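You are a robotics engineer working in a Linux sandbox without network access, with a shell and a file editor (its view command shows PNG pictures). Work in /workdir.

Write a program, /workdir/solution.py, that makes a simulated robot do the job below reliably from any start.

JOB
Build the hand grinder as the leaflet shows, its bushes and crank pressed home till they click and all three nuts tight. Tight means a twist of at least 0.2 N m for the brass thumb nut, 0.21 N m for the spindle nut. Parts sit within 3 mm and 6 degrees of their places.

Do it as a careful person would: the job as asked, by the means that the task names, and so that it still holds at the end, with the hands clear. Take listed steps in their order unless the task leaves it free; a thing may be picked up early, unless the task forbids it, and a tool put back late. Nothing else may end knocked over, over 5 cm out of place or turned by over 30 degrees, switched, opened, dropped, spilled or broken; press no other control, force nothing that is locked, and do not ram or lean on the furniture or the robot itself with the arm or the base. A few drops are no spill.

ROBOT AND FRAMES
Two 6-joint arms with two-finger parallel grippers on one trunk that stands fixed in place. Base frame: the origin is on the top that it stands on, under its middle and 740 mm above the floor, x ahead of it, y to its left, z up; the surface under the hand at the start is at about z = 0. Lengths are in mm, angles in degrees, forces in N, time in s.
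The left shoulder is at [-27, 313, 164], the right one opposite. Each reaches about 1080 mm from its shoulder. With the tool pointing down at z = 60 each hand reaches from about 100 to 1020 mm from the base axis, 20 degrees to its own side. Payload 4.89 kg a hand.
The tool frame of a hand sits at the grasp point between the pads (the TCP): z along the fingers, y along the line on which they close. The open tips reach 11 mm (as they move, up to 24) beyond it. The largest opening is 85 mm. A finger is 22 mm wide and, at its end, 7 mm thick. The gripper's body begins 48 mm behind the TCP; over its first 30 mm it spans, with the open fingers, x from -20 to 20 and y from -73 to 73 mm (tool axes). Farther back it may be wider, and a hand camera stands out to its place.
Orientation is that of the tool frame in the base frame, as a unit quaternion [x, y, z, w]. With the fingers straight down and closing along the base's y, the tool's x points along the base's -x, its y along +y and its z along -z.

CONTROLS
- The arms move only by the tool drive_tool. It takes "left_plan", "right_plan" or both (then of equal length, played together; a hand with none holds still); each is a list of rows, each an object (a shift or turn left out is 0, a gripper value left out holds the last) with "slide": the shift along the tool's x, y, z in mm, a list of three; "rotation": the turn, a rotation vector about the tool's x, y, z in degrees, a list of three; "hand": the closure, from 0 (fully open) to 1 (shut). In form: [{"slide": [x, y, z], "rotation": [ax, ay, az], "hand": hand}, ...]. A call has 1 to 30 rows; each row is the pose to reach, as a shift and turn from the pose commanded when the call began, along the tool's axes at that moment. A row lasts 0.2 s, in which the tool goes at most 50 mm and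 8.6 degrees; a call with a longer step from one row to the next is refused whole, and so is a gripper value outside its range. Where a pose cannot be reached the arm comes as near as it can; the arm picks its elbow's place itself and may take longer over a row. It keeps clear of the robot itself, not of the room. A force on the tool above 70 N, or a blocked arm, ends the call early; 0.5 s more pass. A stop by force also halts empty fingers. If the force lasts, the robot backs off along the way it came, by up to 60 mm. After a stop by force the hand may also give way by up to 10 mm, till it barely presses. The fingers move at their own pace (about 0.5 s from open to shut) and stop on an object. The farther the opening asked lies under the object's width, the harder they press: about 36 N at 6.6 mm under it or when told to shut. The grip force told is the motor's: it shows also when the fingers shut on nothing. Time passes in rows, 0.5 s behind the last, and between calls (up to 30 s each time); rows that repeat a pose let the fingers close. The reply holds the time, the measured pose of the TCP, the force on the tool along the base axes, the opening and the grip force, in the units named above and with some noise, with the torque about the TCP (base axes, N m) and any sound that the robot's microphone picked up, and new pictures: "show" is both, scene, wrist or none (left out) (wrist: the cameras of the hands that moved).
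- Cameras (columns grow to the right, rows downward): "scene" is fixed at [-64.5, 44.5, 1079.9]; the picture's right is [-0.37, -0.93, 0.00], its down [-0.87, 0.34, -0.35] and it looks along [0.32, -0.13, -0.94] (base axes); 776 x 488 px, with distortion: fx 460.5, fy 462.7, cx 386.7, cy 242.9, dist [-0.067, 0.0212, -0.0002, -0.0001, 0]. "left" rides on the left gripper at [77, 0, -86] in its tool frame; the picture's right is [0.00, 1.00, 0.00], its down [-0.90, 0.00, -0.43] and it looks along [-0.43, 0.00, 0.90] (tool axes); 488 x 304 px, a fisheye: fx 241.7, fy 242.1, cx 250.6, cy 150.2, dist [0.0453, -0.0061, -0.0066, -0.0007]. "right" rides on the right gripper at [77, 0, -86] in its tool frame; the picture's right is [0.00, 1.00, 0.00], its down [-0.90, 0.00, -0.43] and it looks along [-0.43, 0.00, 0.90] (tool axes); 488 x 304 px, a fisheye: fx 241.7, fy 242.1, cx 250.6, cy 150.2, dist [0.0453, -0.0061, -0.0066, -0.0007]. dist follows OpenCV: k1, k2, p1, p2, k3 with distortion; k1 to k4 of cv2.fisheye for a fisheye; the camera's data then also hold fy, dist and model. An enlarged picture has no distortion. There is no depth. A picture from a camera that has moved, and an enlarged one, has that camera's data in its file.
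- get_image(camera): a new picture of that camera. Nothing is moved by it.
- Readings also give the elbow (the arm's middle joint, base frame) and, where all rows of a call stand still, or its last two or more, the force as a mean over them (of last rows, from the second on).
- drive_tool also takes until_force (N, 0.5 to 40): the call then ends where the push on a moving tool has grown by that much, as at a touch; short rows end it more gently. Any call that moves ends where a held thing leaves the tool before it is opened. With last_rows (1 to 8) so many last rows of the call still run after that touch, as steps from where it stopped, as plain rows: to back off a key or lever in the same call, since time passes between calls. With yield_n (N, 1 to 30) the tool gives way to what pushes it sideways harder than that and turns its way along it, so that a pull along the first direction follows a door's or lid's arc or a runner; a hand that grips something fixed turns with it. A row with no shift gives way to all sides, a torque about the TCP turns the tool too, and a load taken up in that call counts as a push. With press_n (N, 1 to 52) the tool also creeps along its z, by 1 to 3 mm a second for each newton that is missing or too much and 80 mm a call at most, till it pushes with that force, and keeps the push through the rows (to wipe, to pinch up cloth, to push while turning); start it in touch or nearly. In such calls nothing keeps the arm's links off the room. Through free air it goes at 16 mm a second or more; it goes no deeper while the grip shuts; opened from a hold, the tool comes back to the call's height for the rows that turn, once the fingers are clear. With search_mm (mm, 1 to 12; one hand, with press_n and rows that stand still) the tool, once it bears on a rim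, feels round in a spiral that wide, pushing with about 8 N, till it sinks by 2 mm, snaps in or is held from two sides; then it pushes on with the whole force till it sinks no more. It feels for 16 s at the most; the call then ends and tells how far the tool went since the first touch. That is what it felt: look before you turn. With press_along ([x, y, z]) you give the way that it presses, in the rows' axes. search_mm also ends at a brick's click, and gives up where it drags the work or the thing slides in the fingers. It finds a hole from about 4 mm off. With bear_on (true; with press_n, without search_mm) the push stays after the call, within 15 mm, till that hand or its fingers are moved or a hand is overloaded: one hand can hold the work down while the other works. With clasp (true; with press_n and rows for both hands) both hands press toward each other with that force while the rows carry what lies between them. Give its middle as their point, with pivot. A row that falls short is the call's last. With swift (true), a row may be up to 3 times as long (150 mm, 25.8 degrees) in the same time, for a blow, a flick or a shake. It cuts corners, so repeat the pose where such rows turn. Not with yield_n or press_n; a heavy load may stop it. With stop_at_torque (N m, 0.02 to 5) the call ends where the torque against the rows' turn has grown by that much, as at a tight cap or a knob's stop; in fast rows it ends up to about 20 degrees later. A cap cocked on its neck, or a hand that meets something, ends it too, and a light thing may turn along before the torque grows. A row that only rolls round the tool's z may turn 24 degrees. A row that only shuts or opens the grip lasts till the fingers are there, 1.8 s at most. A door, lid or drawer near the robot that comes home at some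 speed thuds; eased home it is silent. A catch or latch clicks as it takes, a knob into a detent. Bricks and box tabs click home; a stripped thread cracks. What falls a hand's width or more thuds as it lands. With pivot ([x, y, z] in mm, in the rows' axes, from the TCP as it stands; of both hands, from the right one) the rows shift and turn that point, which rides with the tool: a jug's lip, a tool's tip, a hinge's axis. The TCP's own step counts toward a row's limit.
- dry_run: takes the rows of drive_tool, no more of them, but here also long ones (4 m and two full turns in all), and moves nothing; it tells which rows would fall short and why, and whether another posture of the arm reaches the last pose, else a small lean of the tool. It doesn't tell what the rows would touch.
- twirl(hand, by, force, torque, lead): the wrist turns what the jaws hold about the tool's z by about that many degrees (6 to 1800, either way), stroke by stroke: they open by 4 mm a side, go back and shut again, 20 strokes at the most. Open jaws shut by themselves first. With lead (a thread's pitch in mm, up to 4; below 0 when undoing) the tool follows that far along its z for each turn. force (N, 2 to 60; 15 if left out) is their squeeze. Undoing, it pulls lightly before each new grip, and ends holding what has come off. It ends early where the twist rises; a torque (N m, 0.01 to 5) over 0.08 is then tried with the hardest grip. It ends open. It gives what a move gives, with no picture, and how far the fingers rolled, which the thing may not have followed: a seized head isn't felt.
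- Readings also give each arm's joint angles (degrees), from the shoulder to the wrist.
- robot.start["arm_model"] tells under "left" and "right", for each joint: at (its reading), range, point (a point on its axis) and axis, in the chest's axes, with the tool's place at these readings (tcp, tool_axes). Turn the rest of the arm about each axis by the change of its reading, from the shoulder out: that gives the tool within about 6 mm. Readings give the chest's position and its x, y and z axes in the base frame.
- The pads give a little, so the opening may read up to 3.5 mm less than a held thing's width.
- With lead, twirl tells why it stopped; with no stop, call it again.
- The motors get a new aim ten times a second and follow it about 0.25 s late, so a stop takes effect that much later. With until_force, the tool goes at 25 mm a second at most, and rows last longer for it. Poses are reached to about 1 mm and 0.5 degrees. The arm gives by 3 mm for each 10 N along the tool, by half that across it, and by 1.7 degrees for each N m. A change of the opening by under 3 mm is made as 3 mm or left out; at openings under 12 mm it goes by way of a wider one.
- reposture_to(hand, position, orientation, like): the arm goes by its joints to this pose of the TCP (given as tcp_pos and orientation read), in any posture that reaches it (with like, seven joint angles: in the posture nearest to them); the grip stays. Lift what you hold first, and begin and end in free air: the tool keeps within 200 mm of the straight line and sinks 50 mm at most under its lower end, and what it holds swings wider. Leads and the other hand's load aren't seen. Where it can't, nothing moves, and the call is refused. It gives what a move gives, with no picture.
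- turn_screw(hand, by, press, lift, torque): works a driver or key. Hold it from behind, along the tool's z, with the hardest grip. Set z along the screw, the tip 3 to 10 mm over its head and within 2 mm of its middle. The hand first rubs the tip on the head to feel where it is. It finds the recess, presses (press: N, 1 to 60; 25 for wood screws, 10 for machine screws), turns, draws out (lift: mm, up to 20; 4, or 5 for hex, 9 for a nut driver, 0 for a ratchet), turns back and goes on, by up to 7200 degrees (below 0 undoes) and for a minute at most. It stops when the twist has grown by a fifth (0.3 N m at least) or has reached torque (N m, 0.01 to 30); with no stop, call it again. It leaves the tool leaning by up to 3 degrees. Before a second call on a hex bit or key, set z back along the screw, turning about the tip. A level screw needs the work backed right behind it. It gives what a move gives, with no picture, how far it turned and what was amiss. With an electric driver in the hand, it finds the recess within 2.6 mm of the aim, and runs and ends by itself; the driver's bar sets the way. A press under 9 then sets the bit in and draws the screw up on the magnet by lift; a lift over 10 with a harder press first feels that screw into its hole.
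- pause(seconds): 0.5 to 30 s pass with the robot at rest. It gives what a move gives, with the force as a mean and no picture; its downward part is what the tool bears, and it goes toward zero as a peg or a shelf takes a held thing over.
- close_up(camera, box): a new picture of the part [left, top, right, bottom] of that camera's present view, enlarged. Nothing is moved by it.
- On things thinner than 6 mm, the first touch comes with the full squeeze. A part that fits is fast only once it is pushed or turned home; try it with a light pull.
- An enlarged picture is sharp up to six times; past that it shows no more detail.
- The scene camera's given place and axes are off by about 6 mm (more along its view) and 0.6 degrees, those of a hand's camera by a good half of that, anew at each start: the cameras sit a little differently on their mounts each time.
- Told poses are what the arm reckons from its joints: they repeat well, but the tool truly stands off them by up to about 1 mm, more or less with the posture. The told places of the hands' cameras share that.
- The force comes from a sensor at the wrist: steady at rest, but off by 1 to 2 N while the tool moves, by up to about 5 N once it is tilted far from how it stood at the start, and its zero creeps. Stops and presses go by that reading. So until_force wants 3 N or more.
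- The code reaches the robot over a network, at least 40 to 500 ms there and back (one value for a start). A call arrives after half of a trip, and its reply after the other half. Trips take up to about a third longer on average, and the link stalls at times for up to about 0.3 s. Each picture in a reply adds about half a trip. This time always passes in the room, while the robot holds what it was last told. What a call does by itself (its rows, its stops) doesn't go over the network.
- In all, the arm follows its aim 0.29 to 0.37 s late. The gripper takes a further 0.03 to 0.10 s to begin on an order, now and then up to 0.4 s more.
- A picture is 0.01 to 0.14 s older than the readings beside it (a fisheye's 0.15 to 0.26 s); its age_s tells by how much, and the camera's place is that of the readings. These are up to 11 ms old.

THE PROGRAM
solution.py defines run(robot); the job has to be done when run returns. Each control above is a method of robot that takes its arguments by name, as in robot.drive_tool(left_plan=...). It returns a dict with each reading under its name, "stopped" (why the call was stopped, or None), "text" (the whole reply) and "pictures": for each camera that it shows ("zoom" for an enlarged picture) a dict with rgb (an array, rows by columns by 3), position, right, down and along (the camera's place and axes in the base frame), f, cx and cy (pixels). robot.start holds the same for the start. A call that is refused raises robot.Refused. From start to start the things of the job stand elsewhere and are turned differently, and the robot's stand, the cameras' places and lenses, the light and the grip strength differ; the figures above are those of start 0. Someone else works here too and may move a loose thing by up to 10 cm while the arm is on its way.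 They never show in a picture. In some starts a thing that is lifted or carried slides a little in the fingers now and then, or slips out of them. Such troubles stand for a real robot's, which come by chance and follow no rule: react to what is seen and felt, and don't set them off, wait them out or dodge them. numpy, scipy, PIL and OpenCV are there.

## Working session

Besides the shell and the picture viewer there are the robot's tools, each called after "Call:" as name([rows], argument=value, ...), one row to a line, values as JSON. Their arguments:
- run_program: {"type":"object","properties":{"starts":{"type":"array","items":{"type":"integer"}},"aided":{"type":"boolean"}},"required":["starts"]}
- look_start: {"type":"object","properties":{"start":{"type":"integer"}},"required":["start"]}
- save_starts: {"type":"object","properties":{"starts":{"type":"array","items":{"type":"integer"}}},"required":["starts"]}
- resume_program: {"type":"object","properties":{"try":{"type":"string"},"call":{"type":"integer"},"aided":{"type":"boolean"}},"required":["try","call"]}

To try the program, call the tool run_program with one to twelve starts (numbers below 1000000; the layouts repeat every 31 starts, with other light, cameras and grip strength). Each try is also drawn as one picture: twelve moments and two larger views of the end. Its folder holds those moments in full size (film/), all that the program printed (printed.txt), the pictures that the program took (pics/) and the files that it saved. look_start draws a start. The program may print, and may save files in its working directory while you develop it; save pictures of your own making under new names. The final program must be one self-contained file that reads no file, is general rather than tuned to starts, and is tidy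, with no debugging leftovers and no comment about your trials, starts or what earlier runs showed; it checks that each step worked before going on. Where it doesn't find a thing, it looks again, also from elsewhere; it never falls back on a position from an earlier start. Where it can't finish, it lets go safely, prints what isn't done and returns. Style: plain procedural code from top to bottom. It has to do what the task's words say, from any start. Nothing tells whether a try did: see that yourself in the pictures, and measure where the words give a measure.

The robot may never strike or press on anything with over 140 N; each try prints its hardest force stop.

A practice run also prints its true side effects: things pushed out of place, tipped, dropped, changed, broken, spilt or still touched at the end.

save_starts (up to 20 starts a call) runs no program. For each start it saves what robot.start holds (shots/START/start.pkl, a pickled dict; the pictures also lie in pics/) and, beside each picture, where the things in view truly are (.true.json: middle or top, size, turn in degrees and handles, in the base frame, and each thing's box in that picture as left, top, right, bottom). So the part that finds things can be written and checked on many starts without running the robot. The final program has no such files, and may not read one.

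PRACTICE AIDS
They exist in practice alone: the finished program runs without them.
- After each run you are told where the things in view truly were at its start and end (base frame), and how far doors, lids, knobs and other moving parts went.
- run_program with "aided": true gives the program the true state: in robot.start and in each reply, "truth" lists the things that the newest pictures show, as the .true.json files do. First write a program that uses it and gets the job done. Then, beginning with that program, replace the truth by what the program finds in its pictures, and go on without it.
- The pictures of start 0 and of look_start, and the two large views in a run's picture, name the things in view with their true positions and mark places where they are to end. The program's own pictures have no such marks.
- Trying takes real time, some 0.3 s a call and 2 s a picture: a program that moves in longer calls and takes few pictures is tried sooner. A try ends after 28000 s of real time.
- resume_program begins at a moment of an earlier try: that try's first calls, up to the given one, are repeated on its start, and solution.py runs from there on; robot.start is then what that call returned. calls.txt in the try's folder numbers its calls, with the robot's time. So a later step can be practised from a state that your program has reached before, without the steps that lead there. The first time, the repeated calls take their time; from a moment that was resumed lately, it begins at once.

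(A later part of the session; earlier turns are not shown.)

```bash
cd /workdir; cat src/70_steps.py src/90_run.py
```

```text
# ------------------------------------------------------------------ the steps of the leaflet
# A seat tells how deep a part goes in, how much of that is left to press or screw, how far the part
# is turned to and fro to ease it in, and the turns that it may have on the bed.

SEATS = {
    "bush": (14, 13, 0, ANY), "pinion": (17, 0, 6, ANY), "double gear": (17, 0, 8, ANY), "drive gear": (17, 0, 8, ANY),
    "pillar": (83, 0, 6, ANY), "bridge": (61, 0, 0.3, (0, 180)), "thumb nut": (17, 7.5, 0, ANY),
    "flange": (49, 0, 6, ANY), "stone": (41, 0, 6, ANY), "tool rest": (47, 0, 1, (0, 180)),
    "crank": (15, 13, 0, (180,)), "spindle nut": (17, 7.5, 0, ANY),
}
STEPS = [
    ("bush", (46, 0, 15)), ("bush", (0, 0, 15)), ("bush", (-46, 0, 15)), ("pinion", (46, 0, 20.2)),
    ("double gear", (0, 0, 20.2)), ("pillar", (92, 0, 14.4)), ("pillar", (-92, 0, 14.4)),
    ("drive gear", (-46, 0, 20.2)), ("bridge", (0, 0, 70.6)), ("thumb nut", (92, 0, 80.8)),
    ("thumb nut", (-92, 0, 80.8)), ("flange", (46, 0, 83)), ("stone", (46, 0, 91)), ("flange", (46, 0, 107.3)),
    ("spindle nut", (46, 0, 115.3)), ("tool rest", (46, -44, 14.6)), ("crank", (-46, 0, 98)),
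]
TO_DO = []
TIGHT = 0.4  # N m
LEAD, STROKE = 1.25, 30.0


def can_carry(robot, part, plan):
    """Whether the robot has nothing against the way that a part is to go once it is gripped."""
    hand, ends, rise, tool = plan["hand"], plan["ends"], plan["rise"], part["pose"] @ plan["grip"]
    lifted, load = frame(plan["lift"]) @ tool, (part, inverse(plan["grip"]))
    if reachable(robot, hand, [tool, lifted]):
        for _, k in islice(ranked(hand, ends, plan["width"] + 7, standing(part), plan["back"], rise), 5):
            poses = route(hand, lifted, raised(ends[k], rise), plan["width"], load)
            if poses is None or reachable(robot, hand, [lifted, *poses, ends[k]]):
                return True
    return False


def take(robot, part, plan):
    """Grips a part as planned, if it is still there; tells whether the hand holds it."""
    hand, width = plan["hand"], plan["width"]
    arm, part["pose"] = ARMS[hand], plan["pose"]
    make_way(robot, hand, [part["pose"][:3, 3], plan["seats"][0][:3, 3]])
    if not is_calibrated(hand):
        calibrate(robot, hand, part)
    set_gap(robot, hand, plan["gap"])
    if not travel(robot, hand, backed(part["pose"] @ plan["grip"], plan["back"])) or not can_carry(robot, part, plan):
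        return False
    middle, radius = bulk(part)
    give = (1.5, 1.5, 0.1, 0.01, 0.01, 0.01 if part["name"] in ROUND else 1.5)
    if measure([look(robot, hand, middle, radius + 10)], part, 3, give) < 0.45:
        part["pose"] = plan["pose"]
        return False
    goal = part["pose"] @ plan["grip"]
    go_straight(robot, hand, backed(goal, plan["back"] - 12))
    if not go_straight(robot, hand, goal, 5, until_force=8) or apart(arm["tool"], goal)[0] < 1.5:
        set_gap(robot, hand, 0, 4)
        if -5 < arm["gap"] - width < 2.5:
            arm["load"] = part, inverse(arm["tool"]) @ part["pose"]
            return True
    let_go(robot, hand, plan["gap"], plan["back"])
    return False


def let_go(robot, hand, gap, back):
    arm = ARMS[hand]
    arm["load"] = None
    set_gap(robot, hand, gap)
    go_straight(robot, hand, backed(arm["aim"], back), 15)


def refit_load(robot, hand, side_views=()):
    """Sees how the part sits in the fingers, in which it may have slid; tells whether that is clear."""
    arm = ARMS[hand]
    part, axes = arm["load"][0], arm["tool"][:3, :3]
    middle, radius = bulk(part)
    views = [*side_views, look(robot, hand, middle, radius + 15)]
    shape, others, fits = part["shape"], neighbours(part), []
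    for reach, turn in ((0, 0), (24, 0), (24, -10), (24, 10), (24, -22), (24, 22), (24, -36), (24, 36)):
        pose = arm["tool"] @ frame((0, 0, 15), (0, turn, 0)) @ frame((0, 0, -15)) @ arm["load"][1]
        give = (3, 0.6, 3, 0.3, 8, 1) if reach else (1, 0.6, 0.4, 0.3, 1, 1)
        part["pose"] = slide_to_edges(views[0], shape, pose, axes.T[[0, 2]], reach, others) if reach else pose
        for _ in range(2):
            read_teeth(views, part, others)
            part["pose"] = fit(views, shape, part["pose"], np.array(give), axes, others)
        agreed = np.mean([support(view, shape, part["pose"], others) for view in views])
        fits.append((agreed - 0.025 * bool(reach) - abs(turn) / 500, part["pose"]))
        if len(fits) > 1 and max(agreed for agreed, _ in fits) > 0.75:
            break
    agreed, part["pose"] = max(fits, key=lambda fitted: fitted[0])
    read_teeth(views, part, others)
    arm["load"] = part, inverse(arm["tool"]) @ part["pose"]
    return agreed > 0.35


def locate_bed(robot, hand, spot):
    """Measures the bed anew from where the hand is; gives the view, or None if the bed isn't there."""
    bed, other = named("bed")[0], ARMS[OTHER[hand]]
    view, before = look(robot, hand, spot, 110), bed["pose"]
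    view["blockers"] += [(hand_shape(other["gap"]) + WRIST_SHAPE, other["tool"])] * bool(other["load"])
    for reach in (0, 14):
        bed["pose"] = raised(before, -before[2, 3])
        if measure([view], bed, reach, (2, 2, 0.3, 0.01, 0.01, 1.5)) > 0.45:
            return view
    bed["pose"] = before
    return None


def look_from_side(robot, hand):
    """A view of a hand's load from the other hand, set right by the bed in it; in a list that may be empty."""
    arm, bed = ARMS[hand], named("bed")[0]
    part, known_pose = arm["load"][0], bed["pose"]
    middle, points = bulk(part)[0], apply(arm["load"][1], part_skin(part["name"])[::3])

    def worth(tool):
        eye = (inverse(arm["tool"]) @ tool @ CAMERA_MOUNT)[:3, 3]
        shown = ~hidden(hand_shape(arm["gap"]) + WRIST_SHAPE, points, eye)
        return shown.mean() ** 2 * size(np.cross(eye, CAMERA_MOUNT[:3, 3])) / size(eye) ** 1.5

    tools = [viewpoint(middle, far, yaw, slant, 14)
             for far, yaw, slant in product((240, 320), range(0, 360, 20), (65, 45))]
    view = (go_to_one(robot, OTHER[hand], sorted(tools, key=worth, reverse=True))
            and locate_bed(robot, OTHER[hand], middle * (1, 1, 0.7)))
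    make_way(robot, hand, [middle])
    if not view:
        return []
    view["pose"], bed["pose"] = known_pose @ inverse(bed["pose"]) @ view["pose"], known_pose
    return [view]


def seek_bed(robot):
    """Finds the bed again after it has been moved."""
    bed = named("bed")[0]
    views = watch(robot, bench_points(bed["pose"][:3, 3], 200, 40), 380, least=3)
    found = find_bed(views)
    if not found:
        raise Trouble("the bed isn't found")
    bed["pose"] = found["pose"]
    measure(views, bed, 6, (4, 4, 0.1, 0.01, 0.01, 4))


def bring(robot, hand, seats, back, rise):
    """Carries the load to above one of the seats; gives that seat's number, or None."""
    arm = ARMS[hand]
    tools = [seat @ inverse(arm["load"][1]) for seat in seats]
    for _, k in islice(ranked(hand, tools, arm["gap"] + 6, standing(), back, rise), 5):
        if travel(robot, hand, raised(tools[k], rise)):
            return k
    return None


def sink(robot, hand, goal, force):
    """Lowers the load toward the goal till it bears on something; gives how much of the way is left."""
    arm = ARMS[hand]
    go_straight(robot, hand, raised(goal, min(arm["aim"][2, 3] - goal[2, 3], 12)), 4.5, until_force=force) \
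        or go_straight(robot, hand, raised(goal, -2.5), 3, until_force=force)
    return arm["tool"][2, 3] - goal[2, 3]


def set_down(robot, hand, back, places):
    """Puts the load down on the first of these places that can be reached, and lets go of it."""
    arm = ARMS[hand]

    def feasible(place):
        return raised(place, max(4 - lowest(place @ inverse(arm["load"][1]), arm["gap"]), 0))

    k = bring(robot, hand, [feasible(place) for place in places], back, 30)
    if k is None:
        return False
    refit_load(robot, hand)
    goal = feasible(places[k]) @ inverse(arm["load"][1])
    go_straight(robot, hand, raised(goal, 12), 15)
    sink(robot, hand, goal, 4)
    let_go(robot, hand, arm["gap"] + 12, back)
    return True


def insert(robot, hand, place, back):
    """Lowers the load into its place on the bed and eases it in; gives the seat, or None if it isn't in."""
    arm, bed = ARMS[hand], named("bed")[0]
    part = arm["load"][0]
    depth, rest, wiggle, turns = SEATS[part["name"]]
    depth = min(depth, 131 - place[2])
    seats = [frame(place, (0, 0, turn)) for turn in turns]
    for attempt in range(4):
        k = bring(robot, hand, [bed["pose"] @ seat for seat in seats], back, depth + 12)
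        if k is None:
            return None
        if not locate_bed(robot, hand, apply(bed["pose"], place)):
            seek_bed(robot)
            continue
        held = arm["load"][1]
        if attempt or tilt_of(arm["tool"]) < 150 or not refit_load(robot, hand) or max(apart(held, arm["load"][1])) > 5:
            arm["load"], part["pose"] = (part, held), arm["tool"] @ held
            if not refit_load(robot, hand, look_from_side(robot, hand)):
                continue
        goal = bed["pose"] @ seats[k] @ inverse(arm["load"][1])
        if arm_room(hand, goal) < 0 or hand_points(goal, arm["gap"])[:, 2].min() < 1:
            continue
        go_straight(robot, hand, raised(goal, max(depth + 4, arm["aim"][2, 3] - goal[2, 3] - 8)), 15)
        left = sink(robot, hand, goal, 4 if "nut" in part["name"] else 8)
        if attempt and left > depth - 1:
            drive(robot, hand, [{}] * 3, press_n=8, search_mm=4, press_along=(-arm["aim"][2, :3]).tolist())
            goal[:2, 3] = arm["aim"][:2, 3]
            left = sink(robot, hand, goal, 4)
        for push in (4, 6, 8, 10):
            if left < rest + 1.2 or left > depth - 1:
                break
            axis = apply(bed["pose"], place)
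            poses = [frame(axis, (0, 0, wiggle * share * push / 4)) @ frame(-axis) @ arm["aim"]
                     for share in (0.35, 0.7, 0.35, 0, -0.35, -0.7, -0.35, 0, 0, 0)]
            drive(robot, hand, rows_to(hand, poses), press_n=push, press_along=(-arm["aim"][2, :3]).tolist())
            left = arm["tool"][2, 3] - goal[2, 3]
        threadless = "nut" in part["name"] and left < 2
        if left < min(rest + 2, depth - 1) and not threadless:
            return seats[k]
        go_straight(robot, hand, raised(goal, depth + 12), 8)
        if threadless:
            arm["load"] = part, arm["load"][1] @ upside_down(part["name"])
            part["pose"] = arm["tool"] @ arm["load"][1]
            return None
    return None


def height_over(robot, hand, part, seat):
    """How far above its seat a part stands, as the hand's camera sees it; infinite if it isn't there."""
    bed, before = named("bed")[0], part["pose"]
    view = locate_bed(robot, hand, apply(bed["pose"] @ seat, top_of(part["name"]) / 2 * UP))
    if view:
        place, fits = bed["pose"] @ seat, []
        for rise in (1, 8, 15):
            part["pose"] = slide_to_edges(view, part["shape"], raised(place, rise), [UP, 0 * UP], 4, neighbours(part))
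            give = (0.3, 0.3, 2, 0.5, 0.5, 0.01 if part["name"] in ROUND else 3)
            fits.append((measure([view], part, 0, give), part["pose"]))
        agreed, part["pose"] = max(fits, key=lambda fitted: fitted[0])
        if agreed > 0.45:
            return part["pose"][2, 3] - place[2, 3]
    part["pose"] = before
    return np.inf


def sits(robot, hand, part, seat, limit, views=1):
    """Whether so many views, from up to three sides, show a part no higher than the limit above its seat."""
    for turn in (70, 140, None):
        views -= height_over(robot, hand, part, seat) < limit
        if not views:
            return True
        spot = apply(named("bed")[0]["pose"] @ seat, top_of(part["name"]) / 2 * UP)
        yaw = heading(-ARMS[hand]["aim"][:2, 0])
        if turn is None or not go_to_one(robot, hand, [
                viewpoint(spot, far, yaw + side * more, slant, 14)
                for slant, far, more, side in product((40, 25), (200, 260), (turn, 105), (1, -1))]):
            return False


def stand_over(robot, tools, gap, things, back):
    """Brings a hand, opened so far, to behind the best of these poses; gives the hand and the pose."""
    spots = [tools[0][:3, 3]]
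    options = [(cost + effort(hand, tools[k]) / 2, hand, tools[k]) for hand in SIDE if is_calibrated(hand)
               for cost, k in islice(ranked(hand, tools, gap, things, back, back, parking(OTHER[hand], spots)[0]), 8)]
    for _, hand, tool in sorted(options, key=lambda option: option[0])[:8]:
        make_way(robot, hand, spots)
        set_gap(robot, hand, gap)
        if travel(robot, hand, backed(tool, back)):
            return hand, tool
    raise Trouble("no hand gets to its place")


def press_home(robot, part, seat):
    """Presses a bush or the crank into its seat with the shut fingers; tells whether it clicked home."""
    for force in (35, 45):
        place = named("bed")[0]["pose"] @ seat
        tools = [pointing_down(place[:3, 3] + (22 + tip_reach(0)) * UP, yaw) for yaw in ANY]
        hand, tool = stand_over(robot, tools, 0, standing(part), max(part["pose"][2, 3] - place[2, 3], 0) + 8)
        reply = drive(robot, hand, [{}] * 12, press_n=force)
        high = ARMS[hand]["tool"][2, 3] - tool[2, 3]
        go_straight(robot, hand, raised(tool, 40))
        if abs(high) < (2.5 if "heard" in reply["text"] else 0.9 if force > 40 else 0):
            return True
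    return False


def twirl_down(robot, hand, lowest_tool, squeeze):
    """Turns the nut between the fingers till it is tight or sinks no more; tells whether it is tight."""
    arm = ARMS[hand]
    for _ in range(5):
        before = arm["tool"][2, 3]
        turn = float(np.clip((before - lowest_tool) * 360 / LEAD, 180, 1800))
        told = take_readings(robot.twirl(hand=hand, by=turn, force=squeeze, torque=TIGHT, lead=LEAD))["text"]
        arm["aim"] = arm["tool"]
        if "stopped" in told or before - arm["tool"][2, 3] < 0.3 or arm["tool"][2, 3] < lowest_tool:
            break
    slipped_at = re.search(r"at about ([\d.]+) N m", told)
    return "rose to the torque" in told or bool(slipped_at) and float(slipped_at[1]) > 0.7 * TIGHT


def between_arms(hand, tool, other):
    """The least distance between the links of an arm and the links and the hand of the other."""
    mine, others = links(hand, posture(hand, tool)), links(OTHER[hand], posture(OTHER[hand], other))
    others = np.vstack([others, np.c_[hand_points(other, 60)[::12], np.zeros(len(hand_skin(60)[::12]))]])
    return (cdist(mine[:, :3], others[:, :3]) - mine[:, 3:] - others[:, 3]).min()


def stone_holds(nut, gap, step):
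    """Ways for a hand to turn the nut while the other grips the stone from the side: hand and both poses."""
    stone, things, options = named("bed")[0]["pose"] @ frame(dict(STEPS)["stone"]), standing(), []
    strokes = [frame(turn=(0, 0, turn)) for turn in np.linspace(0, STROKE, 4)]
    for hand in filter(is_calibrated, SIDE):
        holder, away, holds = OTHER[hand], parking(OTHER[hand], [stone[:3, 3]])[0], []
        tools = [tool for tool in (nut @ frame(turn=(0, 0, yaw)) for yaw in ANY)
                 if min(arm_room(hand, pose, away) for pose in (tool, tool @ strokes[-1], backed(tool, 130))) > 0]
        for yaw, pitch in product(range(0, 360, step), (-76, -69, -62, -55, 76, 90)) if tools else ():
            side = stone @ frame(turn=(0, 0, yaw)) @ grip_pose(6, 56, pitch, 7.5)
            free = min(arm_room(holder, backed(side, far), backed(nut, 200)) for far in (0, 70))
            if free > 0:
                room = min(room_at(hand_points(backed(side, far), 68), 0, things) for far in (0, 20, 40, 70))
                holds += [(150 / (room + 1) + 150 / (free + 8), side)] if room > 1.5 else []
        for cost, side in sorted(holds, key=lambda option: option[0])[:20]:
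            pairs = []
            for tool in tools:
                free = min(between_arms(hand, tool, side), between_arms(holder, side, tool), AMPLE + 10) - 10
                if free > 0 and min(arm_room(holder, backed(side, 70), backed(tool, 130)),
                                    arm_room(hand, backed(tool, 130), backed(side, 70))) > 0:
                    swept = [new_thing("hand", tool @ stroke, hand_shape(gap) + WRIST_SHAPE) for stroke in strokes]
                    room = room_at(hand_points(side, 62), 0, swept)
                    pairs += [(cost + 150 / room + 150 / (free + 8), hand, tool, side)] if room > 3 else []
            options += sorted(pairs, key=lambda option: option[0])[:1]
    return [option[1:] for option in sorted(options, key=lambda option: option[0])]


def hold_stone(robot, hand, tool, side):
    """Brings a hand to above the nut and lets the other grip the stone; tells whether it holds it."""
    holder = OTHER[hand]
    make_way(robot, hand, [tool[:3, 3]])
    set_gap(robot, holder, 68)
    if not (travel(robot, hand, backed(tool, 130)) and travel(robot, holder, backed(side, 70))
            and reachable(robot, holder, line(ARMS[holder]["aim"], side, 10))):
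        return False
    go_straight(robot, holder, backed(side, 50))
    if not go_straight(robot, holder, side, 5, until_force=8):
        set_gap(robot, holder, 0, 4)
        if abs(ARMS[holder]["gap"] - 55) < 4 and reachable(robot, hand, line(ARMS[hand]["aim"], tool, 10)):
            return True
    let_go(robot, holder, 68, 70)
    return False


def wrench(robot, hand, tool, gap, lowest_tool):
    """Turns the nut in short strokes and feels the twist at the end of each; tells whether it is tight."""
    arm, turns, firm = ARMS[hand], np.linspace(0, STROKE, 7)[1:].tolist(), 0
    if go_straight(robot, hand, tool, 5, until_force=8):
        return False
    for _ in range(12 + int(max(tool[2, 3] - lowest_tool, 0) * 360 / STROKE / LEAD)):
        idle = arm["twist"]
        set_gap(robot, hand, 0, 4)
        drive(robot, hand, [{"rotation": [0, 0, turn]} for turn in turns + [STROKE] * 3])
        twist = arm["twist"] - idle
        set_gap(robot, hand, gap, 3)
        firm += twist > 0.7 * TIGHT
        if twist > TIGHT or firm > 1:
            return True
        down = STROKE * LEAD / 360 * bool(arm["tool"][2, 3] > lowest_tool)
        drive(robot, hand, [{"rotation": [0, 0, -turn], "slide": [0, 0, down]} for turn in turns + [STROKE] * 2])
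    return False


def tighten_held(robot, part, seat, grip, gap):
    """Tightens the nut on the spindle, which turns along unless its stone is held; tells whether it is tight."""
    place = named("bed")[0]["pose"] @ seat
    nut = raised(place, max(part["pose"][2, 3] - place[2, 3], 0)) @ grip
    for hand, tool, side in (option for step in (10, 3) for option in stone_holds(nut, gap, step)[:5]):
        set_gap(robot, hand, gap)
        if hold_stone(robot, hand, tool, side):
            go_straight(robot, hand, backed(tool, 24), 15)
            tight = wrench(robot, hand, tool, gap, (place @ grip)[2, 3])
            go_straight(robot, hand, backed(tool, 130), 15)
            let_go(robot, OTHER[hand], 68, 70)
            make_way(robot, hand, [place[:3, 3]])
            if tight:
                return hand
    raise Trouble("the spindle nut can't be tightened")


def tighten(robot, part, seat):
    """Screws a nut down; tells whether it is tight in its place."""
    width, bed = HOLDS[part["name"]][0]["width"], named("bed")[0]
    grip, on_spindle = grip_pose(8, width, 0), part["name"] == "spindle nut"
    for squeeze in range(15, 60, 7):
        place = raised(bed["pose"] @ seat, max(part["pose"][2, 3] - seat[2, 3], 0))
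        tools = [place @ frame(turn=(0, 0, yaw)) @ grip for yaw in ANY]
        hand, tool = stand_over(robot, tools, width + 8, standing(part), 24)
        if height_over(robot, hand, part, seat) < np.inf:
            tool = frame(part["pose"][:3, 3] - place[:3, 3]) @ tool
        go_straight(robot, hand, tool, 5, until_force=8)
        tight = twirl_down(robot, hand, (seat @ grip)[2, 3] - (0.5 if on_spindle else 2), squeeze)
        let_go(robot, hand, max(width + 8, ARMS[hand]["gap"]), 40)
        if on_spindle and sits(robot, hand, part, seat, 12):
            hand, tight = tighten_held(robot, part, seat, grip, width + 8), True
        if sits(robot, hand, part, seat, 2.5 if tight else 12) == tight:
            return tight
    if sits(robot, hand, part, seat, 4):
        raise Trouble(f"the {part['name']} doesn't get tight")
    return False


def build_in(part, seat):
    """Makes a part one with the bed."""
    bed = named("bed")[0]
    for prism in part["shape"]:
        ends = np.sort(apply(seat, [(*prism["at"], prism["low"]), (*prism["at"], prism["high"])])[:, 2])
        bed["shape"].append({**prism, "at": apply(seat, (*prism["at"], 0))[:2], "low": ends[0], "high": ends[1],
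                             "phase": prism["phase"] + heading(seat[:2, 0])})
    bed.pop("ball", None)
    forget(part)


def recover(robot, hand, seats, gap):
    """Looks for the part that has slipped out of a hand; gives its seat if it has fallen into that."""
    arm, bed = ARMS[hand], named("bed")[0]
    part, arm["load"] = arm["load"][0], None
    print(f"The {part['name']} has slipped out of the fingers.")
    set_gap(robot, hand, gap)
    go_straight(robot, hand, backed(arm["aim"], 50), 15)
    for seat in sorted(seats, key=lambda seat: sum(apart(bed["pose"] @ seat, part["pose"])))[:1]:
        above = size((bed["pose"] @ seat - part["pose"])[:2, 3]) < 12
        if above and sits(robot, hand, part, seat, SEATS[part["name"]][1] + 2.8, views=2):
            return seat
    forget(part)
    go_straight(robot, hand, raised(arm["aim"], max(140 - lowest(arm["aim"], 0), 0)))
    set_gap(robot, hand, 85)
    for radius in (130, 320, 900):
        if any(found["name"] == part["name"] for found in restock(robot, bulk(part)[0], radius, [part["name"]])):
            break
    return None


def move_neighbour(robot, part):
    """Takes away the nearest of the loose parts that may keep the fingers from this one."""
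    points = apply(part["pose"], part_skin(part["name"]))
    near = [(room_at(points, 25, [other]), other) for other in standing(part) if other["name"] in SEATS]
    room, other = min(near, key=lambda pair: pair[0], default=(AMPLE, None))
    other = room < AMPLE and inspect(robot, other)
    if other:
        put_in(robot, other, None, [])


def put_in(robot, part, place, spoilt):
    """Takes a part to its place, if any, or else to a better spot on the bench; gives the seat that it is in."""
    name, bed = part["name"], named("bed")[0]
    depth, rest, _, turns = SEATS[name]
    seats = [frame(place, (0, 0, turn)) for turn in turns if place]
    forget_doubles(part)
    direct = place and plan_move(part, [bed["pose"] @ seat for seat in seats], min(depth, 131 - place[2]) + 12, spoilt)
    plan = direct or plan_relay(part, spoilt)
    if plan is None:
        spoilt.clear()
        if place:
            move_neighbour(robot, part)
        restock(robot, bulk(part)[0], 130)
        return None
    hand, back, source = plan["hand"], plan["back"], plan["pose"] @ plan["grip"]
    spoilt.append((hand, source))
    try:
        if not take(robot, part, plan):
            return None
        go_straight(robot, hand, frame(plan["lift"]) @ ARMS[hand]["aim"], 8)
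        seat = insert(robot, hand, place, back) if direct else None
        if seat is not None:
            let_go(robot, hand, plan["width"] + 7, back + 10)
            return seat if sits(robot, hand, part, seat, rest + 2.8) else None
        places = free_places(part, resting(name, 180 * (part["pose"][2, 2] < -0.5), 0)) if direct else plan["seats"]
        if not set_down(robot, hand, back, places) and not set_down(robot, hand, back, [plan["pose"]]):
            if apart(ARMS[hand]["aim"], source)[0] > 70:
                raise Trouble(f"the {name} can't be put down")
            sink(robot, hand, source, 4)
            let_go(robot, hand, plan["gap"], back)
        return None
    except Slipped:
        spoilt.pop()
        return recover(robot, hand, seats, plan["width"] + 7)


def mount(robot, name, place):
    """Does one step: fetches a part, puts it in its place, makes it fast and checks it."""
    spoilt = []
    for _ in range(12):
        part = fetch(robot, name)
        seat = put_in(robot, part, place, spoilt)
        if seat is not None and (not SEATS[name][1] or (tighten if "nut" in name else press_home)(robot, part, seat)):
            build_in(part, seat)
            return
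        print(f"The {name} isn't in its place yet.")
    raise Trouble(f"the {name} doesn't go into its place")


# ------------------------------------------------------------------ making room for the shoulders


def shoulder_room(points):
    """How far points keep from the rings that the housings of the shoulders sweep."""
    out = np.array([np.linalg.norm((points - foot(hand))[:, :2], axis=1) for hand in SIDE])
    return np.hypot(out - HOUSING_ASIDE, points[:, 2] - SHOULDER).min() - HOUSING


def in_the_way():
    """The loose parts that keep an arm from swinging."""
    return [part for part in standing() if part["name"] in SEATS
            and shoulder_room(apply(part["pose"], part_skin(part["name"]))) < 0]


def clear_shoulders(robot):
    """Moves the loose parts that keep an arm from swinging to free spots; tells whether there were any."""
    spoilt, count = [], len(in_the_way())
    for attempt in range(3 * count):
        parts = in_the_way()
        part = parts and inspect(robot, parts[attempt % len(parts)])
        if any(part is other for other in in_the_way()):
            put_in(robot, part, None, spoilt)
    return count > 0


def shift_bed(robot):
    """Slides the bed a little by its socket if the grinder would keep an arm from swinging; tells whether it did."""
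    bed = named("bed")[0]
    grinder = np.vstack([apply(raised(frame(place, (0, 0, SEATS[name][3][0])), SEATS[name][1]), part_skin(name)[::3])
                         for name, place in STEPS if place[2] > 70])

    def room(move):
        beside = room_at(apply(bed["pose"] @ move, part_skin("bed")[::3]), 0, standing(bed) + [MAST, FEET])
        return min(shoulder_room(apply(bed["pose"] @ move, grinder)), beside - 3)

    if shoulder_room(apply(bed["pose"], grinder)) > 3:
        return False
    move = max((frame(shift, (0, 0, turn)) for shift in shift_grid(42, (0,), 7) for turn in (-20, 0, 20)),
               key=lambda move: room(move) - sum(apart(move, np.eye(4))) / 20)
    tools = [bed["pose"] @ frame((46, -44, 0), (0, 0, turn)) @ grip_pose(38, 22, pitch)
             for turn, pitch in product(range(0, 360, 90), (0, 25, -25))]
    hand, tool = stand_over(robot, tools, 36, standing(), 45)
    grip = inverse(bed["pose"]) @ tool
    if locate_bed(robot, hand, bed["pose"][:3, 3]):
        go_straight(robot, hand, backed(bed["pose"] @ grip, 32))
        if not go_straight(robot, hand, bed["pose"] @ grip, 5, until_force=8):
            set_gap(robot, hand, 0, 4)
            go_straight(robot, hand, raised(bed["pose"] @ move @ grip, 2), 4, until_force=38)
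            moved = ARMS[hand]["tool"] @ inverse(grip)
            bed["pose"] = frame(moved[:3, 3] * (1, 1, 0), (0, 0, heading(moved[:2, 0])))
        let_go(robot, hand, 36, 45)
    return True


def clear_hands(robot):
    """Puts down what a hand still holds and parks both arms."""
    for hand, arm in ARMS.items():
        try:
            if arm["load"]:
                part = arm["load"][0]
                if not set_down(robot, hand, 40, free_places(part, resting(part["name"], 0, 0))):
                    sink(robot, hand, raised(arm["aim"], -lowest(arm["aim"], arm["gap"], arm["load"])), 4)
                    let_go(robot, hand, arm["gap"] + 12, 40)
            elif arm["grip"] > 10 and arm["gap"] > 3:
                let_go(robot, hand, arm["gap"] + 12, 70)
        except Slipped:
            arm["load"] = None
    for hand in SIDE:
        make_way(robot, hand, [bed["pose"][:3, 3] for bed in named("bed")] or [np.array([300.0, 0, 0])])


def run(robot):
    wake(robot)
    TO_DO[:] = STEPS
    try:
        survey(robot, look_at_feet(robot))
        if shift_bed(robot) | clear_shoulders(robot):
            survey(robot)
        while TO_DO:
            clear_shoulders(robot)
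            mount(robot, *TO_DO[0])
            TO_DO.pop(0)
        print("The grinder is built.")
    except Exception as trouble:
        print(f"Stopped: {trouble}. Not done: {', '.join(name for name, _ in TO_DO)}.")
    try:
        clear_hands(robot)
    except robot.Refused as refusal:
        print(f"The hands aren't clear: {refusal}")
```

```bash
cd /workdir; cat dev/odd.py dev/lg.py dev/nut.py dev/drv.py; ls runs/052_start55 | head -30
```

```text
"""Only the steps with something unusual."""
import sys,subprocess,re
for l in subprocess.run(['python','/workdir/dev/lg.py',*sys.argv[1:]],capture_output=True,text=True).stdout.split('\n'):
    l=re.sub(r'\[#\d+ (survey|look_at_feet[^\]]*)\] ','',l); l=re.sub(r'(W-?[\d.]+ ){4,}(?=W)','W.. ',l); l=re.sub(r'(?<= )(\.\d\d ){3,}','... ',l); l=re.sub(r'\[#\d+ (hold_stone|wrench\(\w+)-> True *\] ','',l)
    if l.startswith('==') or re.search(r'CF|NOPLAN|FAIL|LEANT|STOP|\[#|dry|!\d|SIDE|hinf|CRACK|relay|rf([3-9]|\d\d)|/([4-9]|\d\d) |Trace',l): print(l[:430])
"""One line per step, and the unusual lines of a log."""
import sys,re
for r in sys.argv[1:]:
    print('==',r); cur=''
    for l in open(f'/workdir/runs/{r}/log.txt'):
        l=l.rstrip(); m=re.match(r'\[(\d+) (\d+)s\]\s*(.*)',l)
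        if not m: print(l[:160]); continue
        n,t,b=m.groups(); f=re.search(r'!(\d+) travels',b); ex=f'!{f[1]} ' if f else ''
        if b.startswith('mount('):
            if cur: print(cur)
            cur=f"#{n} {t}s {b[6:b.index('[')]}: "
        elif b.startswith('measure'): cur+=re.search(r'-> 0?(\S+)',b)[1]+' '
        elif b.startswith('confirm'):
            x=re.search(r'-> (\w+) ([a-z ]+)\((\S+) t(\S+) y\S+\)s(\S+)',b); cur+=f"C{x[1][0]}{x[5][1:]}"+(f"/t{x[4]}" if float(x[4])>1 else '')+' '
            if x[1]=='False': cur+=f"<{x[2]} {x[3]} #{n}> "
        elif b.startswith(('plan_move','plan_relay')):
            x=re.search(r'-> plan\[(\w)\w+ (c\d+) w(\S+) b\d+ pitch(\d+)',b); cur+=(f"{x[1].upper()}{x[2]}"+(f"p{x[4]}" if x[4]!='0' else '') if x else 'NOPLAN')+('(relay) ' if 'relay' in b[:12] else ' ')
        elif b.startswith('take('): cur+='' if '-> True' in b else f'TAKEFAIL#{n} '
        elif b.startswith('refit_load'):
            x=re.search(r'-> (\w+) moved \[(.*?)\] turned \[(.*?)\]',b); mv=max(abs(float(v)) for v in x[2].split()); tn=max(abs(float(v)) for v in x[3].split())
            cur+=f"{'rf' if x[1]=='True' else 'REFITFAIL'}{mv:.0f}/{tn:.0f} "
        elif b.startswith('look_from_side'): cur+='SIDE ' if '1views' in b else 'NOSIDE '
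        elif b.startswith('sink'): cur+='s'+re.search(r'-> (\S+)',b)[1][:-1]+' '
        elif b.startswith('height_over'): cur+='h'+re.search(r'-> (\S+)',b)[1]+' '
        elif b.startswith('drive_tool'):
            if 'heard' in b: cur+=re.search(r"heard: ([^']*)",b)[1]+' '
            elif 'leant' in b: cur+=f'LEANT#{n} '
            elif 'stop_at_torque' in b or 'stroke' in b: cur+='W'+re.search(r'T=\[.*?, .*?, (.*?)\]',b)[1]+' '
            elif 'press_n' in b: cur+='w '
            elif 'stopped' in b and 'until_force' not in b: cur+=f"STOP#{n}({b[b.rindex('['):][:90]}) "
        elif b.startswith('twirl_down'): pass
        elif b.startswith('twirl'): cur+='T'+('!' if 'torque asked' in b else '')+(' CRACK' if 'crack' in b else '')+' '
        elif b.startswith(('DROP','REFUSED','recover ->','seek_bed(','set_down(','restock(','bring(','can_carry(','survey ->','shift_bed(','clear_shoulders(','look_at_feet ->')) or 'RAISED' in b or b.startswith(('insert -> None','press_home -> False','tighten -> False','hold_stone(','wrench(','sits(')):
            cur+=f"[#{n} {'survey' if b.startswith('survey') else b[:10]+b[b.index('->'):][:8] if b.startswith(('hold_stone','wrench')) else b[:110]}] "
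        elif b.startswith('calibrate') and 'False' in b: cur+='CALFAIL '
        elif b.startswith('DRY'): cur+='dry '
        cur+=ex
    print(cur)
import sys,re
for r in sys.argv[1:]:
    print('==',r); cur=''
    for l in open(f'/workdir/runs/{r}/log.txt'):
        m=re.match(r'\[(\d+) (\d+)s\]\s*(.*)',l)
        if not m: continue
        n,t,b=m.groups()
        if b.startswith('tighten('): cur=f"#{n} {b[8:17]} "
        elif not cur: continue
        elif b.startswith('twirl ') :
            z=re.search(r'p=\[.*?, .*?, (.*?)\]',b)[1]; ro=re.search(r'rolled: (\d+)',b)[1]; by=re.search(r"'by': (\d+)",b)[1]
            cur+=f"T{by}/{ro}@{z}"+('!' if 'rose to' in b else '~'+b[b.index('stopped'):][:150] if 'stopped' in b else '')+' '
        elif "'stroke'" in b: cur+=re.search(r'T=\[.*?, .*?, (.*?)\]',b)[1].replace('0.','.')+' '
        elif b.startswith('height_over'):
            x=re.search(r'yaw(\S+) z\[(\S+),',b); cur+=f"<y{x[1][:-2]} z{x[2][:-2]}> " if x else '<?> '
        elif b.startswith('wrench('): cur+='W'+re.search(r'-> (\w)',b)[1]+' '
        elif b.startswith('tighten ->'): print(cur,b[8:17]); cur=''
"""Development driver: runs the program with logging."""
import sys; sys.path.insert(0,'/workdir/dev')
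import lib, time, pickle, traceback, numpy as np, cv2
from aid import NAMES, true_pose
G=lib.__dict__
LOG=open('log.txt','w'); DEPTH=[0]; R=[None]; T0=time.time()
FAILS=[]
def log(*a):
    note=f" !{len(FAILS)} travels failed, first {FAILS[0]}" if FAILS else ''; FAILS.clear()
    print(f"[{R[0].n} {R[0].t:.0f}s]"+' '*DEPTH[0],*a,note,file=LOG,flush=True)
def P(pose): return f"({pose[0,3]:.1f},{pose[1,3]:.1f},{pose[2,3]:.1f} t{lib.tilt_of(pose):.1f} y{lib.heading(pose[:2,0]):.0f})"
def short(x):
    if isinstance(x,dict):
        if 'grip' in x: return f"plan[{x['hand']} c{x['cost']:.0f} w{x['width']} b{x['back']} pitch{180-lib.tilt_of(x['grip']):.0f} tool{P(x['pose']@x['grip'])}]"
        if 'rgb' in x: return 'view'
        if 'name' in x: return f"{x['name']}{P(x['pose'])}"+(f"s{x['sure']:.2f}" if 'sure' in x else '')
    if isinstance(x,np.ndarray): return P(x) if x.shape==(4,4) else str(np.round(x).astype(int).tolist()) if x.size<7 else f"{len(x)}pts"
    if isinstance(x,(list,tuple)):
        if len(x) and isinstance(x[0],dict) and 'rgb' in x[0]: return f"{len(x)}views"
        if len(x)>3 and not isinstance(x[0],dict): return f"[{len(x)}]"
        return '['+' '.join(short(e) for e in x)+']'
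    if isinstance(x,(float,np.floating)): return f"{x:.2f}"
    if isinstance(x,Robot) or callable(x): return ''
    return str(x)
def truth_note(thing):
    ts=[t for t in R[0].truth.values() if NAMES.get(t['name'])==thing['name']]
    if not ts: return ''
    pts=lib.apply(thing['pose'],lib.part_skin(thing['name'])); c=(pts.min(0)+pts.max(0))/2
    t=min(ts,key=lambda t:np.linalg.norm(c-t['centre']))
    return f"true{t['centre']} tilt{t['tilt']} yaw{t['yaw']} z{t['foot_top_z']}"
class Robot:
    def __init__(s,r): s.r=r; s.Refused=r.Refused; s.start=r.start; s.n=0; s.t=0; s.truth={}; s.pics=0; s.take(r.start)
    def take(s,r):
        for t in r.get('truth') or (): s.truth[(t['name'],tuple(t['centre']))]=t
    def fresh(s,hand):
        if s.start.get('truth'): s.truth={}; s.get_image(camera=hand)
    def __getattr__(s,k):
        f=getattr(s.r,k)
        def g(**kw):
            try: r=f(**kw)
            except s.Refused as e: log('REFUSED',k,str(e)[:200]); raise
            s.n+=1; s.t=r.get('t') or s.t; s.take(r); s.pics+=k=='close_up'
            opts={a:b for a,b in kw.items() if not a.endswith('_plan') and a!='press_along'}
            extra=[l[:170] for l in r['text'].split('\n') if l and not l.startswith(('left','right','chest','t:','truth','stops so far'))]
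            if k=='dry_run' and 'fall short' in r['text']: log('DRY',r['text'][28:150].replace('\n',' '))
            if k=='twirl' and s.start.get('truth'):
                s.fresh(kw['hand']); log('truth',[(t['name'],t['centre'],t['yaw']) for t in s.truth.values() if any(w in t['name'] for w in('crank','spindle','bed','stone'))])
            extra=[e for e in extra if not e.startswith('hardest')]; rows=kw.get('left_plan') or kw.get('right_plan') or [{}]
            if k=='drive_tool' and rows[-1]=={'rotation':[0,0,lib.STROKE]}: opts['stroke']=1
            if k in('drive_tool','twirl') and (extra or 'press_n' in opts or 'stroke' in opts):
                h=kw.get('hand') or ('left' if 'left_plan' in kw else 'right')
                log(f"{k} {h} {opts} p={r.get(h+'_tcp_pos')} F={r.get(h+'_wrist_force')} T={r.get(h+'_ft_torque')} gap={r.get(h+'_finger_gap')} {extra}")
            return r
        return g
def slim(v): return {k:x for k,x in v.items() if k not in('smooth','label','left','redness')}
def dump(name,**kw):
    pickle.dump({'arms':{h:{k:v for k,v in a.items() if k!='lens'} for h,a in lib.ARMS.items()},'things':lib.THINGS,'todo':lib.TO_DO,'n':R[0].n,'truth':list(R[0].truth.values()),**kw},open(f'{name}.pkl','wb'))
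def safely(f,*a):
    try: return f(*a)
    except Exception as e: return 'HOOKFAIL '+repr(e)
def wrap(name,before=False,after=None,quiet=None,pre=None):
    f=G[name]
    def g(*a,**k):
        head=name+'('+' '.join(filter(None,[short(x) for x in a]))+')'
        if before: log(head)
        if pre: safely(pre,*a)
        t=time.process_time(); DEPTH[0]+=1
        try: r=f(*a,**k)
        except BaseException as e:
            DEPTH[0]-=1; log(name,'RAISED',type(e).__name__,e) if before else 0
            if not isinstance(e,(lib.Trouble,lib.Slipped)) and not hasattr(e,'logged'): e.logged=1; log(traceback.format_exc()); print(traceback.format_exc()[-900:])
            raise
        DEPTH[0]-=1
        if not (quiet and quiet(r)): log(name if before else head,'->',short(r),safely(after,r,*a) if after else '',f"cpu{time.process_time()-t:.0f}" if time.process_time()-t>3 else '')
        return r
    G[name]=g
def after_measure(r,views,thing,*a):
    if r<0.5: dump(f'm{R[0].n}',views=[slim(v) for v in views],thing=thing)
    return P(thing['pose'])
def after_inspect(r,robot,part):
    return ''
def after_height(r,robot,hand,part,seat):
    robot.fresh(hand); return truth_note(part)
def after_refit(r,robot,hand,side=()):
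    a=lib.ARMS[hand]; robot.fresh(hand); dump(f'r{R[0].n}',views=[slim(v) for v in (*side,LAST[0])],hand=hand,old=OLD[0])
    return f"moved {np.round(a['load'][1][:3,3]-OLD[0][:3,3],1)} turned {np.round(lib.turn_of(a['load'][1]@lib.inverse(OLD[0])),1)} gap {a['gap']} {P(a['load'][0]['pose'])} {truth_note(a['load'][0])}"
LAST=[None]
OLD=[None]
def pre_refit(robot,hand,*_): OLD[0]=lib.ARMS[hand]['load'][1]
def pre_recover(robot,hand,*_):
    a=lib.ARMS[hand]; log('DROP',short(a['load'][0]),'low',round(lib.lowest(a['tool'],0,a['load'])),'from bed',round(lib.size((a['tool']-lib.named('bed')[0]['pose'])[:2,3]))); print('DROP',short(a['load'][0]))
def after_recover(r,robot,hand,*_):
    robot.fresh(hand); return [(t['name'],t['centre'],t['tilt']) for t in robot.truth.values() if t['tilt']>3]
def pre_stock(views,middle,radius,*_): dump(f's{R[0].n}',views=[slim(v) for v in views],middle=middle,radius=radius)
def after_survey(r,robot,*_):
    return ' '.join(short(t) for t in lib.THINGS if t['name'] not in lib.SEATS)
def after_wrench(robot,h):
    robot.fresh(h); return [(t['name'],t['centre'],t['yaw']) for t in robot.truth.values() if any(w in t['name'] for w in('spindle','bed','stone'))]
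def install():
    wrap('look_at_feet',True,after=lambda r,robot:' '.join(short(t) for t in lib.THINGS[2:])); wrap('clear_shoulders',quiet=lambda r:not r); wrap('shift_bed',quiet=lambda r:not r,after=lambda r,robot:short(lib.named('bed')[0]))
    wrap('survey',True,after_survey); wrap('mount',True,pre=lambda *a:dump(f'c{R[0].n}')); wrap('watch',quiet=lambda r:len(r)==2); wrap('take_stock',pre=pre_stock); wrap('find_bed')
    wrap('calibrate',after=lambda r,robot,hand,t:f"{np.round((lib.inverse(lib.CAMERA_MOUNT)@lib.ARMS[hand]['mount'])[:3,3],1)} {np.round(lib.turn_of(lib.inverse(lib.CAMERA_MOUNT)@lib.ARMS[hand]['mount']),2)} {P(t['pose'])}")
    wrap('confirm',after=lambda r,v,p:short(p)+' '+truth_note(p),pre=lambda v,p:dump(f'i{R[0].n}',views=[slim(x) for x in v],thing=p)); wrap('inspect',True); wrap('measure',after=after_measure); wrap('plan_move'); wrap('plan_relay'); wrap('plan_drag'); wrap('can_carry',quiet=lambda r:r); wrap('move_neighbour',True); wrap('take',after=lambda r,robot,p,plan:f"gap {lib.ARMS[plan['hand']]['gap']}")
    wrap('refit_load',after=after_refit,pre=pre_refit); wrap('seek_bed',True); wrap('look_from_side'); wrap('bring',quiet=lambda r:r is not None); wrap('sink'); wrap('set_down',True); wrap('insert',True); wrap('height_over',after=after_height); wrap('sits',quiet=lambda r:r)
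    wrap('press_home',True); wrap('tighten',True); wrap('hold_stone',after=lambda r,robot,h,*_:P(lib.ARMS[lib.OTHER[h]]['tool'])); wrap('wrench',after=lambda r,robot,h,*_:after_wrench(robot,h)); wrap('twirl_down'); wrap('recover',True,after=after_recover,pre=pre_recover); wrap('restock',True)
    tr=G['travel']
    def travel(robot,hand,goal):
        r=tr(robot,hand,goal)
        if not r: FAILS.append(hand[0]+P(goal))
        return r
    G['travel']=travel
    lk=G['look']
    def look(*a):
        LAST[0]=lk(*a); return LAST[0]
    G['look']=look
def run(robot,main=None):
    cv2.setNumThreads(1)
    R[0]=Robot(robot); install()
    try: (main or lib.run)(R[0])
    except Exception: log(traceback.format_exc()); print(traceback.format_exc()[-900:])
    dump('end'); print(f"todo {len(lib.TO_DO)} robot {R[0].t:.0f}s real {time.time()-T0:.0f}s cpu {time.process_time():.0f}s pics {R[0].pics}")
c222.pkl
c261.pkl
c301.pkl
c342.pkl
c375.pkl
c407.pkl
c479.pkl
calls.txt
end.pkl
film
film.png
i115.pkl
i130.pkl
i144.pkl
i231.pkl
i271.pkl
i311.pkl
i353.pkl
i382.pkl
i417.pkl
i485.pkl
i595.pkl
i699.pkl
log.txt
m115.pkl
m130.pkl
m144.pkl
m255.pkl
m295.pkl
m336.pkl
```

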